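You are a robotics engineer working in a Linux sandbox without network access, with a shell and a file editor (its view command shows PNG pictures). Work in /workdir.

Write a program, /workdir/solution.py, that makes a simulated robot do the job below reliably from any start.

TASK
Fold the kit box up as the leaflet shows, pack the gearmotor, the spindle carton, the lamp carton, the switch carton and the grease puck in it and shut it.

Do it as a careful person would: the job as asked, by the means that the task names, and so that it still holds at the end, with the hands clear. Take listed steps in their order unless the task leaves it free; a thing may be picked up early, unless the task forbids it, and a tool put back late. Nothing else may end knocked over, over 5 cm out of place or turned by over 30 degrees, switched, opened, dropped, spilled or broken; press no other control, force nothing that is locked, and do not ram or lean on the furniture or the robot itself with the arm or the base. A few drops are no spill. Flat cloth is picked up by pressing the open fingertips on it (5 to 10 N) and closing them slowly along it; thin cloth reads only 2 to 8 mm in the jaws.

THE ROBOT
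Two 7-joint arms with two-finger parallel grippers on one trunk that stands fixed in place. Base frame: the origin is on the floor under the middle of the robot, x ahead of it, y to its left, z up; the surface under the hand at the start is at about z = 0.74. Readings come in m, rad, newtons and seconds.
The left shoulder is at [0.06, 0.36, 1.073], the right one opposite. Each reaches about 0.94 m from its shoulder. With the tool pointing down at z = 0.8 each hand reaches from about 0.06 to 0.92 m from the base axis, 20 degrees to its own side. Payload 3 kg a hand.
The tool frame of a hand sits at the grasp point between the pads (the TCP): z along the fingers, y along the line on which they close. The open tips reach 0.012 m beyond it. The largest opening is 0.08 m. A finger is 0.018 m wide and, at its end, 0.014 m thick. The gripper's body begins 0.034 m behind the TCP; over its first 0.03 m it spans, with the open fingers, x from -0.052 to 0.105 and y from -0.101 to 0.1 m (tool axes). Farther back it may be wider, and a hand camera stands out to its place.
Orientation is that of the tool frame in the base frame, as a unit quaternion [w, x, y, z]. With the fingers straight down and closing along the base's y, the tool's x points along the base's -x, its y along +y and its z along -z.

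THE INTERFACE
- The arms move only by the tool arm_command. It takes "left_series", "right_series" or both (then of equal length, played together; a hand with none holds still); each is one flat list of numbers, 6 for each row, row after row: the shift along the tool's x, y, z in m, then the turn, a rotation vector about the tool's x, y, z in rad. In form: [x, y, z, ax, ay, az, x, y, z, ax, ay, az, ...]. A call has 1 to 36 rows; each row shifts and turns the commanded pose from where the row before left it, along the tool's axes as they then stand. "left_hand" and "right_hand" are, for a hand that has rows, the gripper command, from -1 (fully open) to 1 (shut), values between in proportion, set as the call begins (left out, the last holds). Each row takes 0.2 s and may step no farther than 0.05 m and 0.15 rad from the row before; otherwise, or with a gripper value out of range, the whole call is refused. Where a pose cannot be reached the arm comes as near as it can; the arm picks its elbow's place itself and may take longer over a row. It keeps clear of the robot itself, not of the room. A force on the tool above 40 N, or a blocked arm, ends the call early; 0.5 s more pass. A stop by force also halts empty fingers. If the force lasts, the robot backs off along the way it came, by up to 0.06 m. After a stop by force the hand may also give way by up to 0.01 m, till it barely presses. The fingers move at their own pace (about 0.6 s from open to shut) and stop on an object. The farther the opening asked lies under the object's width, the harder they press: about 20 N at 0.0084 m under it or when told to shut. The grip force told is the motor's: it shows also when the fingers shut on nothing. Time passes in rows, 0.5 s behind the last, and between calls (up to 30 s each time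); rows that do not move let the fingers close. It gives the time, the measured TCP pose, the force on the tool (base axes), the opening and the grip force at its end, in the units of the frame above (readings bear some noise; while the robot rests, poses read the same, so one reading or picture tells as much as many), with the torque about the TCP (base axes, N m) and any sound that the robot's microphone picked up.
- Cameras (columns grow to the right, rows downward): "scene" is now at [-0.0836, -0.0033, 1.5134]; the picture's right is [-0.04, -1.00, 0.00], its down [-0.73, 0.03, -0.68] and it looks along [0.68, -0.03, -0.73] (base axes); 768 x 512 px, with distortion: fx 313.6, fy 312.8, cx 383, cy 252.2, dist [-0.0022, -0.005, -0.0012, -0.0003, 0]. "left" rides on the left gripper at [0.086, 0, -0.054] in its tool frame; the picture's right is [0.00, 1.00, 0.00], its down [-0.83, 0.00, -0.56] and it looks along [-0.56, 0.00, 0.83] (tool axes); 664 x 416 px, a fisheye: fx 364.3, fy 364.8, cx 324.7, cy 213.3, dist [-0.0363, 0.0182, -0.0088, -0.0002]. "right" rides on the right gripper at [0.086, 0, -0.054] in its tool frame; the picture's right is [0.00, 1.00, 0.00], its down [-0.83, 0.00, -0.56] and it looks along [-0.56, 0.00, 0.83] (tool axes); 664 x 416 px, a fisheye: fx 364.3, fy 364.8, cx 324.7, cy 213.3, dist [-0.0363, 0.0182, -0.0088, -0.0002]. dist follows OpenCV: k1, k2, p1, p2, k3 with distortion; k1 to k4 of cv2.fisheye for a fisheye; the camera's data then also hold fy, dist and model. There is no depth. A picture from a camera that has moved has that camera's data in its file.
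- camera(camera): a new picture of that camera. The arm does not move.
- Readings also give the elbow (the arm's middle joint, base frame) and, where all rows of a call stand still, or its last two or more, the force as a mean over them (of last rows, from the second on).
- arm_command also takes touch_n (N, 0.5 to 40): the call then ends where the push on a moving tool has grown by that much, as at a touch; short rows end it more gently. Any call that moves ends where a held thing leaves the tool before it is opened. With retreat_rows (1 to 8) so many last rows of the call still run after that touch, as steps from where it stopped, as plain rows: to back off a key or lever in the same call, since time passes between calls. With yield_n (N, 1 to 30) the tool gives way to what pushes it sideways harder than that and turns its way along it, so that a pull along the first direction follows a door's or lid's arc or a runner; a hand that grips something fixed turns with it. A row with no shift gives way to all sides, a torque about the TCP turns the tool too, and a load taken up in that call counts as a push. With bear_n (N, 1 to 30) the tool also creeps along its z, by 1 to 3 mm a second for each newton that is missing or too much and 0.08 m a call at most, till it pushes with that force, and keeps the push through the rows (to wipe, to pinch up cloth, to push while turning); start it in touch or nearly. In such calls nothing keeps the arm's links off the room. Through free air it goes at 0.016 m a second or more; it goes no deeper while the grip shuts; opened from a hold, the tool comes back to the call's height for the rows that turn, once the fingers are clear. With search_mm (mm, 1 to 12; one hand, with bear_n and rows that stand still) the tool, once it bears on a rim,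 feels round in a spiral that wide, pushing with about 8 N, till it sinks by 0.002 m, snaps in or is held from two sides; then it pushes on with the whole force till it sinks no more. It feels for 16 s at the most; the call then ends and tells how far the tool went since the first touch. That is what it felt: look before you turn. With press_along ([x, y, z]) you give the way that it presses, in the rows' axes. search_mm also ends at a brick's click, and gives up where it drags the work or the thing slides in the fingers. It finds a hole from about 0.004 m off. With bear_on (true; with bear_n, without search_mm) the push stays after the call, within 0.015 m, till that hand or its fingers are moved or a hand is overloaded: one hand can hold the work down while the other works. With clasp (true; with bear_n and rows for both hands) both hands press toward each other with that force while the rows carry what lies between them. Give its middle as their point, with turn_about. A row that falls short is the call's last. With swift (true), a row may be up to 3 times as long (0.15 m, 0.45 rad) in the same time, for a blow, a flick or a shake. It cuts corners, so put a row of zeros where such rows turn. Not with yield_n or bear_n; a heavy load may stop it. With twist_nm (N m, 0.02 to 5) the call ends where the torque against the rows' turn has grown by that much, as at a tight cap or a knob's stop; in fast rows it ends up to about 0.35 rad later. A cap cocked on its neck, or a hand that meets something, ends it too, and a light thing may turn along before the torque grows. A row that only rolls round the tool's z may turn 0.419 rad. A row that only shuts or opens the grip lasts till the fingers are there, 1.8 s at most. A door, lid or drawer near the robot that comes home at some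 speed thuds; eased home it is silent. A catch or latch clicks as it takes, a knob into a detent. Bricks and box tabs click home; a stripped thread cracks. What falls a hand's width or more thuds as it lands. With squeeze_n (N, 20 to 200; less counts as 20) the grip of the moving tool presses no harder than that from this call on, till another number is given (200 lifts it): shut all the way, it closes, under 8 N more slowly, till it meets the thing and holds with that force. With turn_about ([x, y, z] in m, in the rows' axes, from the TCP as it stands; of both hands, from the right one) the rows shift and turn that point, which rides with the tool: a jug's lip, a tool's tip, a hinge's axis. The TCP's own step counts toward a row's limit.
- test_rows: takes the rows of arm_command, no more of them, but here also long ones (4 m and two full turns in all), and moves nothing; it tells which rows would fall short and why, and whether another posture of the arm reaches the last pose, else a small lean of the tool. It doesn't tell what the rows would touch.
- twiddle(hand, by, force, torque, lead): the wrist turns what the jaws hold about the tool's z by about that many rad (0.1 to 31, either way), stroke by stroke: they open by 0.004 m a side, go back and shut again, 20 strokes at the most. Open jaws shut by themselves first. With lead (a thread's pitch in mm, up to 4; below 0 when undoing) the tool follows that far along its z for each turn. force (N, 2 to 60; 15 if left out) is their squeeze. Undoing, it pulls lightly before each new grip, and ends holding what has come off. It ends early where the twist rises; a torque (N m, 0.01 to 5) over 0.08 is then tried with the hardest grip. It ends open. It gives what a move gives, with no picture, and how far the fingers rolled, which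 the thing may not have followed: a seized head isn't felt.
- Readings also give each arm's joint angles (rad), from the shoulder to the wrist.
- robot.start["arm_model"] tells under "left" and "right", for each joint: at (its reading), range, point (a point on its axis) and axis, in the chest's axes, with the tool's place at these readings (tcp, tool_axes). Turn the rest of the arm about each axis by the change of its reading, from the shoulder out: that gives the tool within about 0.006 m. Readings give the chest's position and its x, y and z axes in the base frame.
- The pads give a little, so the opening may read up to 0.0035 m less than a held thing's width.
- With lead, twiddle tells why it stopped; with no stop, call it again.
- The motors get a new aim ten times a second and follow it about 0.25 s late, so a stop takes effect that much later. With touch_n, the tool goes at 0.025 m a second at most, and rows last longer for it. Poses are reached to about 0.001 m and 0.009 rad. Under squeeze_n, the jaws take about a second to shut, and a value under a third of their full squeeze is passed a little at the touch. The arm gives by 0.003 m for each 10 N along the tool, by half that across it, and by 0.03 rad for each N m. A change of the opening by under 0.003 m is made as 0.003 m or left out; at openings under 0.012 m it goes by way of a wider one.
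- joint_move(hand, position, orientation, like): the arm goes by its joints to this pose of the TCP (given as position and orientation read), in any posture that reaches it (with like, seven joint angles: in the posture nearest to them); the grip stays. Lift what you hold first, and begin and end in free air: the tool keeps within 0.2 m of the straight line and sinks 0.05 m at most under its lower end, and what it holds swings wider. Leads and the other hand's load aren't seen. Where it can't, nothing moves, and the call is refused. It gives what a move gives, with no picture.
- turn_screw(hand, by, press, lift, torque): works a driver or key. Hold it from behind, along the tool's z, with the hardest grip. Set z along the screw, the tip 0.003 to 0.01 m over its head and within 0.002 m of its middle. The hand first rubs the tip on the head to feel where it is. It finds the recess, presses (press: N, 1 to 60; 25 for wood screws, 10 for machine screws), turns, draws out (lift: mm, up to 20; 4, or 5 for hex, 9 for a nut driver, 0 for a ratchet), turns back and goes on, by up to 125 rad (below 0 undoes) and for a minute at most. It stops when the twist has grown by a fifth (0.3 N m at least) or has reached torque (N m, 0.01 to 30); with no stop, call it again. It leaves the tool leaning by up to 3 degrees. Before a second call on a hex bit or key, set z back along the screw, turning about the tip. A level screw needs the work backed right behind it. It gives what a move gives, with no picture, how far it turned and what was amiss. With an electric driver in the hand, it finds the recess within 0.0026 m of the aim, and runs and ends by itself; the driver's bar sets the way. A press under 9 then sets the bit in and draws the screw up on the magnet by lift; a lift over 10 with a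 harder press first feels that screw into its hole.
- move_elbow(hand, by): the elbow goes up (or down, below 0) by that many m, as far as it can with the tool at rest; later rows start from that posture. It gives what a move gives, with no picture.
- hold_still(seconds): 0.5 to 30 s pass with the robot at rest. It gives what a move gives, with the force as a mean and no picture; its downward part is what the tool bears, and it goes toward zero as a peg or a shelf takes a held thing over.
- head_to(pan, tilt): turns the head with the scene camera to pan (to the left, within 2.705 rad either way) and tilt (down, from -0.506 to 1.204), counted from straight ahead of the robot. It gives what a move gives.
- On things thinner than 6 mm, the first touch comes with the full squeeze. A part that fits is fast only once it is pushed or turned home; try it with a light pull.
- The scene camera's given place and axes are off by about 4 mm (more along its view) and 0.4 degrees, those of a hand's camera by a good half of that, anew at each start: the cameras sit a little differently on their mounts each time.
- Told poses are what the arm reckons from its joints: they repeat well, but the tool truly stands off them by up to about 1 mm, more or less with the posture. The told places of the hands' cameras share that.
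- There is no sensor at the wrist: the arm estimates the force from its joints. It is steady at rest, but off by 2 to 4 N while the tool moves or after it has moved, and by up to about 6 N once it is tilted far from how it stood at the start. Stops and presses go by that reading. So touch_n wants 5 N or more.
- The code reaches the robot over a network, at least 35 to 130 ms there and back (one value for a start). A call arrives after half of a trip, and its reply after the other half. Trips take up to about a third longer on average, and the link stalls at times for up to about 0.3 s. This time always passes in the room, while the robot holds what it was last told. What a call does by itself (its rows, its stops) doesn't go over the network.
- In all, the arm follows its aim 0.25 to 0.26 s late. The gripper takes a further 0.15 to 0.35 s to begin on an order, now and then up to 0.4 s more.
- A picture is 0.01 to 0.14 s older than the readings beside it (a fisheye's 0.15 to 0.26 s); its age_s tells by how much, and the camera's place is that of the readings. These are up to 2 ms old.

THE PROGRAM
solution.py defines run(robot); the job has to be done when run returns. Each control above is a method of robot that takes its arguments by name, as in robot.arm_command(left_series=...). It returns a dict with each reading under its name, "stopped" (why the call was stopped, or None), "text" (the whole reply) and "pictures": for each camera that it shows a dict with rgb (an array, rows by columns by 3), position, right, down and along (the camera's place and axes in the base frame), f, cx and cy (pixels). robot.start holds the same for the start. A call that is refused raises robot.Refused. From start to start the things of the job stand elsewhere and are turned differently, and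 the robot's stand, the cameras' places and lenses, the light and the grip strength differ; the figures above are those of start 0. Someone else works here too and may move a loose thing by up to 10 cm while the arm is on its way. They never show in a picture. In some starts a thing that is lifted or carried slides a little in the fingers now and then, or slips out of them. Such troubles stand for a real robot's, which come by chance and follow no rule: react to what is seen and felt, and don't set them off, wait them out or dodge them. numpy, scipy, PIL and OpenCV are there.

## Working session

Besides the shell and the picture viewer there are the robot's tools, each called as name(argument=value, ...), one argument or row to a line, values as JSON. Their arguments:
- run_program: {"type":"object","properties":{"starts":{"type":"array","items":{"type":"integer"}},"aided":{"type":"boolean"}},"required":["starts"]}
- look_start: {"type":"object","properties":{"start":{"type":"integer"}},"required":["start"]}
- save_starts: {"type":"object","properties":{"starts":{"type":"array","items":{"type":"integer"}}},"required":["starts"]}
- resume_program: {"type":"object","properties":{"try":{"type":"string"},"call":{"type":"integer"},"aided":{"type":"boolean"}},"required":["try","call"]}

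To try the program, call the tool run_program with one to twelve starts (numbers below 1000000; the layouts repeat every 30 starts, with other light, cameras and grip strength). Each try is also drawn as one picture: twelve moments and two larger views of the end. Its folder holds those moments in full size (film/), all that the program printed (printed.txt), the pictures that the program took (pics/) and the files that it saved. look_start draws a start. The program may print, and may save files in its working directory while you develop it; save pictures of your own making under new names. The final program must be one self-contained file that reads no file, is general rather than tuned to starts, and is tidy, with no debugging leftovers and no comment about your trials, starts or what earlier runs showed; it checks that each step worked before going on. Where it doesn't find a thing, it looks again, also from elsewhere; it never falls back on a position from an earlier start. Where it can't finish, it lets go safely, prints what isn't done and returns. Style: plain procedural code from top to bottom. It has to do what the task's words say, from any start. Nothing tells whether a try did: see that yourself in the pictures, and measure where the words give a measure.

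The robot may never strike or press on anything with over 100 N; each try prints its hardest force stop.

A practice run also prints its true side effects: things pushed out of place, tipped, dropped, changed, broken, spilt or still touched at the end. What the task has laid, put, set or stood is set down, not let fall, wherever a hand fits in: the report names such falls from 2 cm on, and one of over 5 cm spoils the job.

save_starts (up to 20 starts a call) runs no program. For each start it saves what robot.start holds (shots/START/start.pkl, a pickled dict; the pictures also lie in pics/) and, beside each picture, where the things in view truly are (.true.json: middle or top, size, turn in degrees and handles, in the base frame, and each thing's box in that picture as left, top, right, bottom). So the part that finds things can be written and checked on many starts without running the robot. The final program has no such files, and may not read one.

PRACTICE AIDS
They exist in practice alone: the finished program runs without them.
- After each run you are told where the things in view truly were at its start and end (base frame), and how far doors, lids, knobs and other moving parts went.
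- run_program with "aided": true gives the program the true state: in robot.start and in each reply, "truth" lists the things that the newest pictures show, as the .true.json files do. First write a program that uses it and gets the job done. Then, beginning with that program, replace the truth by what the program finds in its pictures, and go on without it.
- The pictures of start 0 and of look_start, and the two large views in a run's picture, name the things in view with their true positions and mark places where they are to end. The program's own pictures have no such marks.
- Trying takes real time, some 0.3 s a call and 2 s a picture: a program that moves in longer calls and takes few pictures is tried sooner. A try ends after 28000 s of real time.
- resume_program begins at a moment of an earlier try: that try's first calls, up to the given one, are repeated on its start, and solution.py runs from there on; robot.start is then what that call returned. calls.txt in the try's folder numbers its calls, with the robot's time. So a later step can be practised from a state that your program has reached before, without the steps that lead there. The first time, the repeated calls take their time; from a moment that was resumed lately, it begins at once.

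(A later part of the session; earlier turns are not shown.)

```bash
cd /workdir && ls && wc -l src/*.py
```

```text
b1.py
blank.py
blob.py
cam.py
d1.py
d2.py
d3.py
d4.py
d5.py
d6.py
fake.py
fw.py
h1.py
h2.py
kin.py
last.sh
lg.sh
lib.py
m.py
mk.sh
mkb.py
mont.py
o2.py
old
p1.py
p2.py
p3.py
p4.py
p5.py
p6.py
p7.py
pics
runs
shots
solution.py
src
src_061
src_bak10
src_bak7
src_bak8
src_bak9
start0
steps.py
steps_053.py
t2.py
tab.py
v
vt.py
x0.py
x1.py
x2.py
x3.py
y1.py
y2.py
y3.py
y4.py
  265 src/1_head.py
  361 src/2_see.py
  105 src/3_parts.py
  290 src/4_carry.py
  309 src/5_fold.py
  239 src/6_run.py
  100 src/dev.py
 1669 total
```

```bash
cd /workdir && cat src/1_head.py src/2_see.py
```

```text
"""Fold the kit box as the leaflet shows, pack the five parts in it and shut it.

Lengths are in mm and angles in degrees. A pose is a pair (position, rotation matrix).

The table frame is the robot's base frame with z counted from the table top. Where the box
lies with its lid toward the robot's right, that frame is mirrored and the hands swap names,
so that the steps always have the lid under the LEFT hand and the front wall under the RIGHT.

The box frame has its origin under the middle of the box's base, y toward the lid and, once
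the box is squared up, x away from the robot.
"""
import re
from itertools import product

import cv2
import numpy as np
from scipy.optimize import least_squares
from scipy.spatial.transform import Rotation

LEFT, RIGHT = HANDS = ("left", "right")
OUTWARD = {LEFT: 1, RIGHT: -1}
TABLE_TOP = 740.0
SHOULDER = np.array([60.0, 360.0, 333.0])
UP = np.array([0.0, 0.0, 1.0])
DOWN = np.diag([-1.0, 1.0, -1.0])

OPEN = 80.0
FINGER = 13.5
TIP = np.array([0.0, 0.0, 12.0])
BOARD = 3.0

state = {}


class Unfinished(Exception):
    """A step that could not be brought about."""


# ---------------------------------------------------------------- geometry

def sin(angle):
    return np.sin(np.radians(angle))


def cos(angle):
    return np.cos(np.radians(angle))


def wrap(angle, period=360.0):
    return (angle + period / 2) % period - period / 2


def heading(angle):
    return np.array([cos(angle), sin(angle), 0.0])


def turn(axis, angle):
    return Rotation.from_rotvec(np.radians(angle) * np.asarray(axis, float)).as_matrix()


def tool(yaw, lean_x=0.0, lean_y=0.0):
    """Fingers down, turned by yaw (0: camera toward the robot), the wrist leaning to +x, +y."""
    return turn([0, 1, 0], lean_x) @ turn([1, 0, 0], -lean_y) @ turn(UP, yaw) @ DOWN


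def tip_corner(rotation, direction, opening=0.0):
    """The part of the fingertips, in tool axes, that lies farthest along a direction."""
    corners = np.array([[x, y * (opening / 2 + FINGER), TIP[2]] for x in (-9, 9) for y in (-1, 1)])
    reach = corners @ (rotation.T @ direction)
    return corners[reach > reach.max() - 0.3].mean(0)


def frame_of(place):
    """The frame of something that lies on the table at (x, y, yaw)."""
    return np.array([place[0], place[1], 0.0]), turn(UP, place[2])


def at(point, rotation, part=(0.0, 0.0, 0.0), place=None):
    """The tool pose that brings a part of the tool to a point given in the box frame."""
    origin, axes = frame_of(state["box"] if place is None else place)
    return origin + axes @ (np.asarray(point, float) - rotation @ np.asarray(part)), axes @ rotation


def where(hand, part=(0.0, 0.0, 0.0)):
    """Where a part of the tool is now, in the box frame."""
    origin, axes = frame_of(state["box"])
    position, rotation = measured(hand)
    return axes.T @ (position + rotation @ np.asarray(part) - origin)


def shifted(pose, shift):
    return pose[0] + np.asarray(shift, float), pose[1]


def between(a, b, share):
    spin = Rotation.from_matrix(a[1].T @ b[1]).as_rotvec()
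    return a[0] + (b[0] - a[0]) * share, a[1] @ Rotation.from_rotvec(spin * share).as_matrix()


# ---------------------------------------------------------------- moving the arms

def arm(hand):
    """The robot's own name for a hand."""
    return hand if state["mirror"][1] > 0 else HANDS[1 - HANDS.index(hand)]


def reading(hand, what):
    return state["reply"][f"{arm(hand)}_{what}"]


def measured(hand):
    mirror = state["mirror"]
    w, x, y, z = reading(hand, "orientation")
    position = np.asarray(reading(hand, "position")) * 1000 * mirror - TABLE_TOP * UP
    return position, Rotation.from_quat([x, y, z, w]).as_matrix() * np.outer(mirror, mirror)


def rows_along(start, path):
    rows = []
    for pose in path:
        rows += list(start[1].T @ (pose[0] - start[0]) / 1000 * state["mirror"])
        spin = Rotation.from_matrix(start[1].T @ pose[1]).as_rotvec()
        rows += list(spin * state["mirror"] * state["mirror"][1])
        start = pose
    return [float(value) for value in rows]


def subdivide(ways, step, spin):
    """Paths of equal length for the hands, through their waypoints, in small enough steps."""
    paths = {hand: [] for hand in ways}
    last = state["aim"]
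    for i in range(max(len(way) for way in ways.values())):
        goal = {hand: way[min(i, len(way) - 1)] for hand, way in ways.items()}
        need = [max(np.linalg.norm(goal[hand][0] - last[hand][0]) / step,
                    np.degrees(Rotation.from_matrix(last[hand][1].T @ goal[hand][1]).magnitude()) / spin)
                for hand in ways]
        count = max(1, int(np.ceil(max(need) - 1e-6)))
        for hand in ways:
            paths[hand] += [between(last[hand], goal[hand], (k + 1) / count) for k in range(count)]
        last = goal
    return paths


def is_astray(hand, limit):
    """Whether a hand that nothing pushes stands off its aim: the robot has then taken another aim itself."""
    return np.linalg.norm(reading(hand, "ft_force")) < 5 and np.linalg.norm(measured(hand)[0] - state["aim"][hand][0]) > limit


def move(goals, openings=None, step=40.0, spin=7.5, retries=3, **options):
    """Take the hands through poses, going on after a brief force peak. True if they got there."""
    ways = {hand: way if isinstance(way, list) else [way] for hand, way in goals.items()}
    options.update({f"{arm(hand)}_hand": float(1 - 2 * opening / OPEN)
                    for hand, opening in (openings or {}).items()})
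    paths = subdivide(ways, step, spin)
    while count := min(36, *map(len, paths.values())):
        before = dict(state["aim"])
        series = {f"{arm(hand)}_series": rows_along(before[hand], path[:count]) for hand, path in paths.items()}
        reply = state["reply"] = state["robot"].arm_command(**series, **options)
        state["heard"] += reply["text"]
        state["aim"].update({hand: path[count - 1] for hand, path in paths.items()})
        stop = reply["stopped"] or ""
        if not stop and "out of reach" in reply["text"]:
            state["aim"].update({hand: measured(hand) for hand in paths})
            return False
        if stop or any(is_astray(hand, 6) for hand in HANDS):
            state["aim"] = {hand: measured(hand) for hand in HANDS}
            if not retries or "touch_n" in options or "left the tool" in stop:
                return False
            retries -= 1
            row = re.search(r"row (\d+)", stop)
            again = max(0, int(row.group(1)) - 3) if row else count - 1
            ways = {hand: paths[hand][again:] if hand in paths else [before[hand]] for hand in HANDS}
            paths = subdivide(ways, min(step, 10.0), spin)
        else:
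            paths = {hand: path[count:] for hand, path in paths.items()}
    return True


def arrive(ways, openings=None, **options):
    """Move to poses in free air, where a small drift of the aims shows and can be taken up."""
    move(ways, openings, **options)
    for hand in ways:
        if is_astray(hand, 1.5):
            state["aim"][hand] = measured(hand)[0], state["aim"][hand][1]


def yaw_of(hand, rotation):
    """The tool's yaw, counted within the range that this hand's wrist covers."""
    middle = -60 * OUTWARD[hand]
    return middle + wrap(np.degrees(np.arctan2(-rotation[0, 1], rotation[1, 1])) - middle)


def travel(goals, height, openings=None):
    """Go up to a height, across and straight down to each hand's pose."""
    ways = {}
    for hand, goal in goals.items():
        start, end = [shifted(pose, max(0.0, height - pose[0][2]) * UP) for pose in (state["aim"][hand], goal)]
        position, rotation = between(start, end, 0.5)
        yaws = yaw_of(hand, start[1]), yaw_of(hand, end[1])
        if abs(yaws[0] - yaws[1]) > 100:
            rotation = tool(np.mean(yaws))
        apart = [0, 60 * OUTWARD[hand] * (len(goals) - 1), 0]
        ways[hand] = [start, (position + apart, rotation), end, goal]
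    arrive(ways, openings)


def wait(seconds):
    state["reply"] = state["robot"].hold_still(seconds=seconds)


def straighten_arm(hand):
    """Bring an arm whose elbow has wandered back into an upright plane, the tool staying put."""
    position, rotation = state["aim"][hand]
    mirror = state["mirror"]
    x, y, z, w = Rotation.from_matrix(rotation * np.outer(mirror, mirror)).as_quat().tolist()
    for _ in range(4):
        joints = [float(angle) for angle in reading(hand, "joint angles")]
        if abs(joints[2]) < 0.25:
            return
        try:
            state["reply"] = state["robot"].joint_move(
                hand=arm(hand), position=((position + TABLE_TOP * UP) * mirror / 1000).tolist(), orientation=[w, x, y, z],
                like=[joints[0] + joints[2], joints[1], 0.0, joints[3], 0.0, joints[5], joints[6]])
        except state["robot"].Refused:
            return
        if state["reply"]["stopped"]:
            state["aim"] = {name: measured(name) for name in HANDS}
            return


def rest_at(poses, height):
    travel(poses, height)
    move(poses, {hand: OPEN for hand in poses})
    for hand in poses:
        straighten_arm(hand)


def parked(hand):
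    """High and wide, where the arm hides nothing on the table from the head."""
    return np.array([450.0, 420.0 * OUTWARD[hand], 350.0]), tool(-90 * OUTWARD[hand])


def watching(hand, yaw=None):
    """Over its end of the box, with the camera looking along the box."""
    yaw = -90 * OUTWARD[hand] if yaw is None else yaw
    return at([0, 85 + 255 * OUTWARD[hand], 235], tool(yaw), place=state["station"])


def begin(robot):
    state.clear()
    state.update(robot=robot, reply=robot.start, mirror=np.ones(3), heard="", angles={}, items={}, dropped=set(),
                 mounts={name: np.zeros(6) for name in HANDS + ("scene",)})
    state["aim"] = {hand: measured(hand) for hand in HANDS}


def take_picture(camera):
    """A picture with its camera's place in the table frame and its axes as columns."""
    name = arm(camera) if camera in HANDS else camera
    picture = dict(state["robot"].camera(camera=name)["pictures"][name], camera=camera)
    picture["origin"] = np.asarray(picture["position"]) * 1000 * state["mirror"] - TABLE_TOP * UP
    picture["axes"] = (np.array([picture["right"], picture["down"], picture["along"]]) * state["mirror"]).T
    picture["hands"] = {hand: (*measured(hand), reading(hand, "width") * 1000) for hand in HANDS}
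    return picture


# ---------------------------------------------------------------- cameras and the plan of the table

CELL = 3.0
PLAN_X, PLAN_Y = np.arange(180, 1260, CELL), np.arange(-930, 930, CELL)
PLAN = np.stack(np.meshgrid(PLAN_X, PLAN_Y, [0.0], indexing="ij"), -1)[:, :, 0]


def project(picture, points, mount=None):
    """Pixels of points in the table frame. The mount is the camera's error of place and axes."""
    mount = state["mounts"][picture["camera"]] if mount is None else mount
    local = ((points - picture["origin"]) @ picture["axes"] + mount[:3]) @ turn(mount[3:], 1.0)
    x, y, z = np.moveaxis(local, -1, 0)
    k = picture["dist"]
    if picture["model"] == "fisheye":
        radius = np.hypot(x, y) + 1e-9
        angle = np.arctan2(radius, z)
        a2 = np.minimum(angle, 1.2) ** 2
        gain = angle * (1 + a2 * (k[0] + a2 * (k[1] + a2 * (k[2] + a2 * k[3])))) / radius
        u, v = x * gain, y * gain
    else:
        x, y = x / np.maximum(z, 1.0), y / np.maximum(z, 1.0)
        r2 = np.minimum(x * x + y * y, 4.0)
        gain = 1 + r2 * (k[0] + r2 * (k[1] + r2 * k[4]))
        u = x * gain + 2 * k[2] * x * y + k[3] * (r2 + 2 * x * x)
        v = y * gain + 2 * k[3] * x * y + k[2] * (r2 + 2 * y * y)
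    return np.stack([u * picture["f"] + picture["cx"], v * picture["fy"] + picture["cy"]], -1)


def sample(image, pixels):
    pixels = pixels.astype(np.float32)
    return cv2.remap(image.astype(np.float32), pixels[..., 0], pixels[..., 1], cv2.INTER_LINEAR)


def in_picture(picture, pixels, margin=4):
    rows, columns = picture["rgb"].shape[:2]
    return ((pixels > margin) & (pixels < np.array([columns, rows]) - 1 - margin)).all(-1)


def cast(picture, points):
    """The spots of the table top that these points hide from a camera."""
    origin = picture["origin"]
    return origin + (points - origin) * origin[2] / np.maximum(origin[2] - points[..., 2:], 5.0)


def cells(points):
    """Column and row in the plan."""
    return (points[..., 1::-1] - [PLAN_Y[0], PLAN_X[0]]) / CELL


def drawn(polygons):
    """The cells of the plan that lie in any of the polygons."""
    mask = np.zeros(PLAN.shape[:2], np.uint8)
    for polygon in polygons:
        cv2.fillPoly(mask, [np.round(np.clip(cells(polygon), -3000, 3000) * 8).astype(np.int32)], 1, shift=3)
    return mask > 0


def value_at(plan, points):
    column, row = np.moveaxis(np.round(cells(points)).astype(int), -1, 0)
    return plan[np.clip(row, 0, plan.shape[0] - 1), np.clip(column, 0, plan.shape[1] - 1)]


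def distance_to(mask, cell=CELL):
    return np.minimum(cv2.distanceTransform((~mask).astype(np.uint8), cv2.DIST_L2, 5), 1e4) * cell


def block(xs, ys, zs):
    return np.array([[x, y, z] for x in xs for y in ys for z in zs], float)


def hull(points):
    return cv2.convexHull(points[:, :2].astype(np.float32))[:, 0].astype(float)


def lay_out(picture):
    """Add to a picture its view of the plan and the cells that it sees past the hands."""
    pixels = project(picture, PLAN)
    picture["plan"] = sample(picture["rgb"], pixels)
    picture["grey"] = cv2.GaussianBlur(picture["rgb"].astype(np.float32).mean(2), (0, 0), 0.6)
    blue = np.log(cv2.GaussianBlur(picture["rgb"][..., 2].astype(np.float32), (0, 0), 0.6) + 10)
    picture["edges"] = cv2.GaussianBlur(cv2.morphologyEx(blue, cv2.MORPH_GRADIENT, np.ones((3, 3))).clip(0, 0.5), (0, 0), 1.2)
    hidden = []
    for hand, (position, rotation, opening) in picture["hands"].items():
        parts = [block((-14, 14), (side * (opening / 2 - 3), side * (opening / 2 + 30)), (-36, 15)) for side in (-1, 1)]
        if picture["camera"] == "scene":
            parts += [block((-55, 55), (-105, 105), (-210, -30)), block((0, 115), (-25, 25), (-100, -40))]
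        hidden += [hull(cast(picture, part @ rotation.T + position)) for part in parts]
    picture["seen"] = in_picture(picture, pixels) & ~drawn(hidden)
    return picture


def find_table(picture):
    """The table's near edge and its two ends, as the first steps in shade from its middle."""
    shade = np.log(picture["plan"] + 8)
    rise = np.median((shade[4:] - shade[:-4]).mean(2)[:, abs(PLAN_Y) < 550], axis=1)
    near = PLAN_X[2:-2][np.argmax(rise * (PLAN_X[2:-2] < 600))]
    rows = (PLAN_X > near + 40) & (PLAN_X < near + 450)
    change = abs(np.median((shade[:, 6:] - shade[:, :-6])[rows], axis=0)).max(1)
    ends = []
    for side in (-1, 1):
        outward = [i for i in np.argsort(side * PLAN_Y[3:-3]) if side * PLAN_Y[3 + i] > 500]
        ends.append(PLAN_Y[3 + outward[np.argmax(change[outward] > 0.09)]])
    state["edge"] = near
    state["table"] = (PLAN[..., 0] > near) & (PLAN[..., 0] < near + 600) & (PLAN[..., 1] > ends[0]) & (PLAN[..., 1] < ends[1])


def table_colour(picture):
    colours = picture["plan"][picture["seen"] & state["table"]]
    level = colours.mean(1)
    return np.median(colours[level <= 1.3 * np.percentile(level, 25)], axis=0)


def card_evidence(picture):
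    """For each cell from -1 (bare table) to 1 (as light as card); 0 where nothing can be told."""
    lighter = np.log((picture["plan"].mean(2) + 1) / table_colour(picture).mean())
    return np.clip((lighter - 0.4) / 0.25, -1, 1) * picture["seen"]


# ---------------------------------------------------------------- the card: its model and where it is

def across(outline):
    return [(-x, y) for x, y in outline][::-1]


def both_halves(outline):
    return outline + across(outline)


SIDE = [(96.5, -98), (144.5, -98), (144.5, 98), (96.5, 98)]
FRONT_EAR = [(98, -158.5), (132, -158.5), (142.5, -139), (142.5, -98), (98, -98)]
BACK_EAR = [(98, 98), (143, 98), (143, 134), (132, 152.5), (98, 152.5)]
WING = [(92, 154), (105, 161), (116, 171.5), (124, 184), (132, 201), (132, 321), (92, 336)]
INNER_WALL = [(38, -202.5), (39, -205), (69, -205), (70, -202.5), (91, -202.5), (93.3, -156.5)]

# name: the panel it hangs on, a point of that hinge, the heading away from the hinge, flat outline
PANELS = {
    "base": (None, (0, 0), 0, both_halves([(96.5, -101.5), (96.5, 101.5)])),
    "far side": ("base", (96.5, 0), 0, SIDE),
    "near side": ("base", (-96.5, 0), 180, across(SIDE)),
    "far front ear": ("far side", (0, -98.2), -90, FRONT_EAR),
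    "near front ear": ("near side", (0, -98.2), -90, across(FRONT_EAR)),
    "far back ear": ("far side", (0, 98.2), 90, BACK_EAR),
    "near back ear": ("near side", (0, 98.2), 90, across(BACK_EAR)),
    "front wall": ("base", (0, -101.5), -90, both_halves([(96.5, -149.6), (96.5, -101.5)])),
    "wall top": ("front wall", (0, -149.6), -90, both_halves([(93, -156.5), (93, -149.6)])),
    "inner wall": ("wall top", (0, -156.5), -90, both_halves(INNER_WALL)),
    "back wall": ("base", (0, 101.5), 90, both_halves([(96.5, 101.5), (96.5, 149.5)])),
    "lid": ("back wall", (0, 149.5), 90, both_halves([(92, 149.5), (92, 342.5)])),
    "far wing": ("lid", (92, 0), 0, WING),
    "near wing": ("lid", (-92, 0), 180, across(WING)),
    "flap": ("lid", (0, 342.5), 90, both_halves([(88, 342.5), (76, 382.5)])),
}
HINGES = list(PANELS)[1:]


def rim_of(outline):
    """Points round a panel, each with a step along the rim, one outward and one to its face."""
    corners = np.c_[outline, np.full(len(outline), BOARD / 2)]
    rim = []
    for a, b in zip(corners, np.roll(corners, -1, 0)):
        length = np.linalg.norm(b - a)
        along = (b - a) / length
        for share in np.linspace(0, 1, int(length / 7) + 2)[1:-1]:
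            rim.append(a + (b - a) * share + np.array([0 * UP, along, np.cross(along, UP), BOARD / 2 * UP]))
    return np.reshape(rim, (-1, 4, 3))


RIMS = {name: rim_of(panel[3]) for name, panel in PANELS.items()}


def panel_frames(place, angles):
    frames = {"base": frame_of(place)}
    for name in HINGES:
        parent, point, direction, _ = PANELS[name]
        origin, axes = frames[parent]
        pivot = np.array([*point, BOARD / 2])
        bend = turn(heading(direction - 90), angles.get(name, 0.0))
        frames[name] = origin + axes @ (pivot - bend @ pivot), axes @ bend
    return frames


def outlines(place, angles):
    return [np.c_[PANELS[name][3], np.full(len(PANELS[name][3]), BOARD / 2)] @ axes.T + origin
            for name, (origin, axes) in panel_frames(place, angles).items()]


def rims(place, angles):
    return np.concatenate([RIMS[name] @ axes.T + origin for name, (origin, axes) in panel_frames(place, angles).items()])


def search_box(picture, yaws):
    """The place of the card, in its present shape, from anywhere on the table."""
    evidence = card_evidence(picture)[::2, ::2].astype(np.float32)
    middle = PLAN[PLAN.shape[0] // 4 * 2, PLAN.shape[1] // 4 * 2]
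    best = (-np.inf, None)
    for yaw in yaws:
        shape = drawn([cast(picture, outline) for outline in outlines((*middle[:2], yaw), state["angles"])])
        pattern = (shape * 2.0 - (distance_to(shape) < 20))[::2, ::2].astype(np.float32)
        score = cv2.filter2D(evidence, -1, pattern, anchor=(PLAN.shape[1] // 4, PLAN.shape[0] // 4),
                             borderType=cv2.BORDER_CONSTANT) * state["table"][::2, ::2]
        if score.max() > best[0]:
            row, column = np.unravel_index(score.argmax(), score.shape)
            best = score.max(), np.array([PLAN_X[2 * row], PLAN_Y[2 * column], yaw], float)
    return best[1]


def find_edges(picture, place, angles, reach):
    """Match the card's outline with steps from light to dark, up to reach mm from it.

    Gives the numbers of the rim points that should show, which of them did, the picture's
    direction out of the card at each, and where along that direction its middle plane was seen.
    """
    rim = rims(place, angles)
    spots = cast(picture, rim[:, :2])
    sideways = np.cross(spots[:, 1] - spots[:, 0], UP)
    sideways /= np.linalg.norm(sideways, axis=1, keepdims=True) + 1e-9
    covered = drawn([cast(picture, outline) for outline in outlines(place, angles)]).astype(int)
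    side = value_at(covered, spots[:, 0] - 5 * sideways) - value_at(covered, spots[:, 0] + 5 * sideways)
    sideways *= side[:, None]
    free = np.all([value_at(picture["seen"] & ~covered.astype(bool), spots[:, 0] + d * sideways) for d in (5, 10)], axis=0)
    numbers = np.flatnonzero((side != 0) & free & value_at(state["bare"], spots[:, 0]))
    if len(numbers) < 5:
        return numbers, np.zeros(len(numbers), bool), np.zeros((len(numbers), 2)), np.zeros(len(numbers))
    rim, pixels = rim[numbers], project(picture, rim[numbers])
    normal = (pixels[:, 1] - pixels[:, 0]) @ [[0, 1], [-1, 0]]
    normal /= np.linalg.norm(normal, axis=1, keepdims=True) + 1e-9
    scale = ((project(picture, (spots[:, 0] + sideways)[numbers]) - pixels[:, 0]) * normal).sum(1)
    normal *= np.sign(scale)[:, None]
    cut_hidden = ((rim[:, 2] - rim[:, 0]) * (picture["origin"] - rim[:, 0])).sum(1) < 0
    bulge = abs(((pixels[:, 3] - pixels[:, 0]) * normal).sum(1)) * cut_hidden
    steps = np.arange(-30, 30.1, 0.5)
    profile = sample(picture["grey"], pixels[:, :1] + (steps + bulge[:, None])[..., None] * normal[:, None])
    contrast = np.log((np.roll(profile, 3, 1) + 10) / (np.roll(profile, -3, 1) + 10))
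    contrast[abs(steps) > np.clip(reach * abs(scale), 1.5, 24)[:, None]] = 0
    peak = contrast.argmax(1)
    fall = np.maximum(np.roll(profile, 1, 1) - np.roll(profile, -1, 1), 0) ** 2
    fall *= abs(np.arange(len(steps)) - peak[:, None]) <= 5
    offset = (fall * steps).sum(1) / (fall.sum(1) + 1e-6)
    return numbers, contrast.max(1) > 0.2, normal, (pixels[:, 0] * normal).sum(1) + offset


def fit_box(pictures, reaches=(12, 6, 3), calibrate=False):
    """Fit the box's place, and perhaps the cameras' mounts, to the outline in the pictures.

    Gives the share of the expected outline that was found where the fit puts it.
    """
    cameras = sorted({picture["camera"] for picture in pictures}) if calibrate else []
    values = np.r_[state["box"], np.zeros(len(pictures)), np.ravel([state["mounts"][camera] for camera in cameras])]
    spread = np.r_[30, 30, 10, np.full(len(pictures), 0.5),
                   np.ravel([np.array([2.2, 2.2, 2.2, 0.22, 0.22, 0.22]) * (2 if c == "scene" else 1) for c in cameras])]
    expected = values.copy()

    def unpack(values):
        place, glare, mounts = np.split(values, [3, 3 + len(pictures)])
        return place, glare, {**state["mounts"], **dict(zip(cameras, mounts.reshape(-1, 6)))}

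    def misses(values, edges):
        place, glare, mounts = unpack(values)
        points = rims(place, state["angles"])[:, 0]
        return np.concatenate([
            (project(picture, points[numbers], mounts[picture["camera"]]) * normal).sum(1) + wider - seen
            for picture, wider, (numbers, _, normal, seen) in zip(pictures, glare, edges)])

    for reach in reaches:
        edges = [find_edges(picture, state["box"], state["angles"], reach) for picture in pictures]
        found = np.concatenate([edge[1] for edge in edges])
        for _ in range(3):
            miss = misses(values, edges)
            slopes = np.array([(misses(values + 0.01 * unit, edges) - miss) / 0.01 for unit in np.eye(len(values))])
            weight = 0.5 * found / (1 + (miss / (reach / 4)) ** 2) ** 2
            values = values - np.linalg.solve((slopes * weight) @ slopes.T + np.diag(spread ** -2.0),
                                              (slopes * weight) @ miss + (values - expected) / spread ** 2)
        state["box"], _, state["mounts"] = unpack(values)
    return (found & (abs(misses(values, edges)) < 1.5)).sum() / max(len(found), 40)


# The creases of the front panels bend together: in one way when lifted, in another when rolled over.
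TOGETHER = {"front wall": {"front wall": 1.0, "wall top": 0.62, "inner wall": 0.15},
            "inner wall": {"front wall": 1.0, "wall top": 1.0, "inner wall": 1.0}}


def bent(name, angle):
    return {**state["angles"], **{hinge: share * angle for hinge, share in TOGETHER.get(name, {name: 1.0}).items()}}


def hangs_on(name, hinges):
    return name in hinges or name is not None and hangs_on(PANELS[name][0], hinges)


def fit_hinge(pictures, name, angles, others=({},)):
    """Of these angles, take the one that lays the rims of the panels that it moves on edges in the pictures."""
    moving = [panel for panel in HINGES if hangs_on(panel, TOGETHER.get(name, [name, *others[0]]))]
    shapes = [{**bent(name, angle), **other} for angle in angles for other in others]
    points = np.array([np.concatenate([RIMS[panel][:, 0] @ axes.T + origin for panel, (origin, axes)
                                       in panel_frames(state["box"], shape).items() if panel in moving])
                       for shape in shapes])
    score = sum(((sample(picture["edges"], project(picture, points)) - 0.15)
                 * value_at(picture["seen"], cast(picture, points))).sum(1) for picture in pictures)
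    state["angles"] = shapes[np.argmax(score)]


def search_hinges(pictures, expected, wide):
    """Find hinges roughly, one by one; the lid's goes together with the back wall's."""
    for name, angle in expected.items():
        if name == "lid":
            lids, walls = np.arange(-9, 100, 3), np.arange(0, 91, 3)
            fit_hinge(pictures, name, lids[abs(lids - angle) < (60 if wide else 15)],
                      [{"back wall": wall} for wall in walls[abs(walls - expected["back wall"]) < (90 if wide else 25)]])
        elif name != "back wall":
            fit_hinge(pictures, name, np.arange(-30, angle + 35, 1.5))


def measure_box(pictures, expected):
    """Find the box's place and the angles of some hinges, given what these should be.

    The shape from before the step is taken where it fits clearly better; where neither outline
    fits, both are looked for anywhere on the table. Gives the share of the outline that fits.
    """
    place, before, results = state["box"], state["angles"], []
    for name, angle in expected.items():
        state["angles"] = bent(name, angle)
    shapes = [state["angles"], before] if expected else [before]
    for anywhere in (False, True):
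        for shape in shapes:
            state["box"], state["angles"] = place, shape
            if anywhere:
                state["box"] = search_box(pictures[0], place[2] + np.arange(-75, 76, 3))
            fit_box(pictures, (20, 10, 5))
            if anywhere or shape is not before:
                search_hinges(pictures, expected, anywhere)
                fit_box(pictures, (6, 3))
            for name in expected:
                fit_hinge(pictures, name, state["angles"].get(name, 0) + np.arange(-6, 6.1, 0.5))
            quality = fit_box(pictures, [3])
            results.append((quality + 0.08 * (shape is not before), quality, state["box"], state["angles"]))
        _, quality, state["box"], state["angles"] = max(results, key=lambda result: result[0])
        if quality > 0.62:
            break
    return quality


def box_cover(picture):
    """The cells that the card hides from a camera."""
    return drawn([cast(picture, outline) for outline in outlines(state["box"], state["angles"])])


def find_fixtures(picture):
    """The cells under big light things other than the card, such as the leaflet, back from their foot."""
    light = (card_evidence(picture) > 0) & state["table"] & (distance_to(box_cover(picture)) > 8)
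    light = cv2.morphologyEx(light.astype(np.uint8), cv2.MORPH_OPEN, np.ones((5, 5)))
    count, labels, stats, _ = cv2.connectedComponentsWithStats(light)
    shapes = []
    for label in 1 + np.flatnonzero(stats[1:, cv2.CC_STAT_AREA] * CELL ** 2 > 15000):
        corners = cv2.approxPolyDP(hull(PLAN[labels == label]).astype(np.float32), 6, True)[:, 0]
        sides = np.roll(corners, -1, 0) - corners
        foot = np.argmin(sides[:, 1] + abs(sides[:, 0]))
        back = 400 * np.array([-sides[foot, 1], sides[foot, 0]]) / np.linalg.norm(sides[foot])
        shapes.append(corners[foot] + np.array([0 * back, sides[foot], sides[foot] + back, back]))
    state["fixtures"] = drawn(shapes)
    state["bare"] = state["table"] & (PLAN[..., 0] < PLAN[state["fixtures"]][:, 0].min(initial=np.inf) - 5)
```

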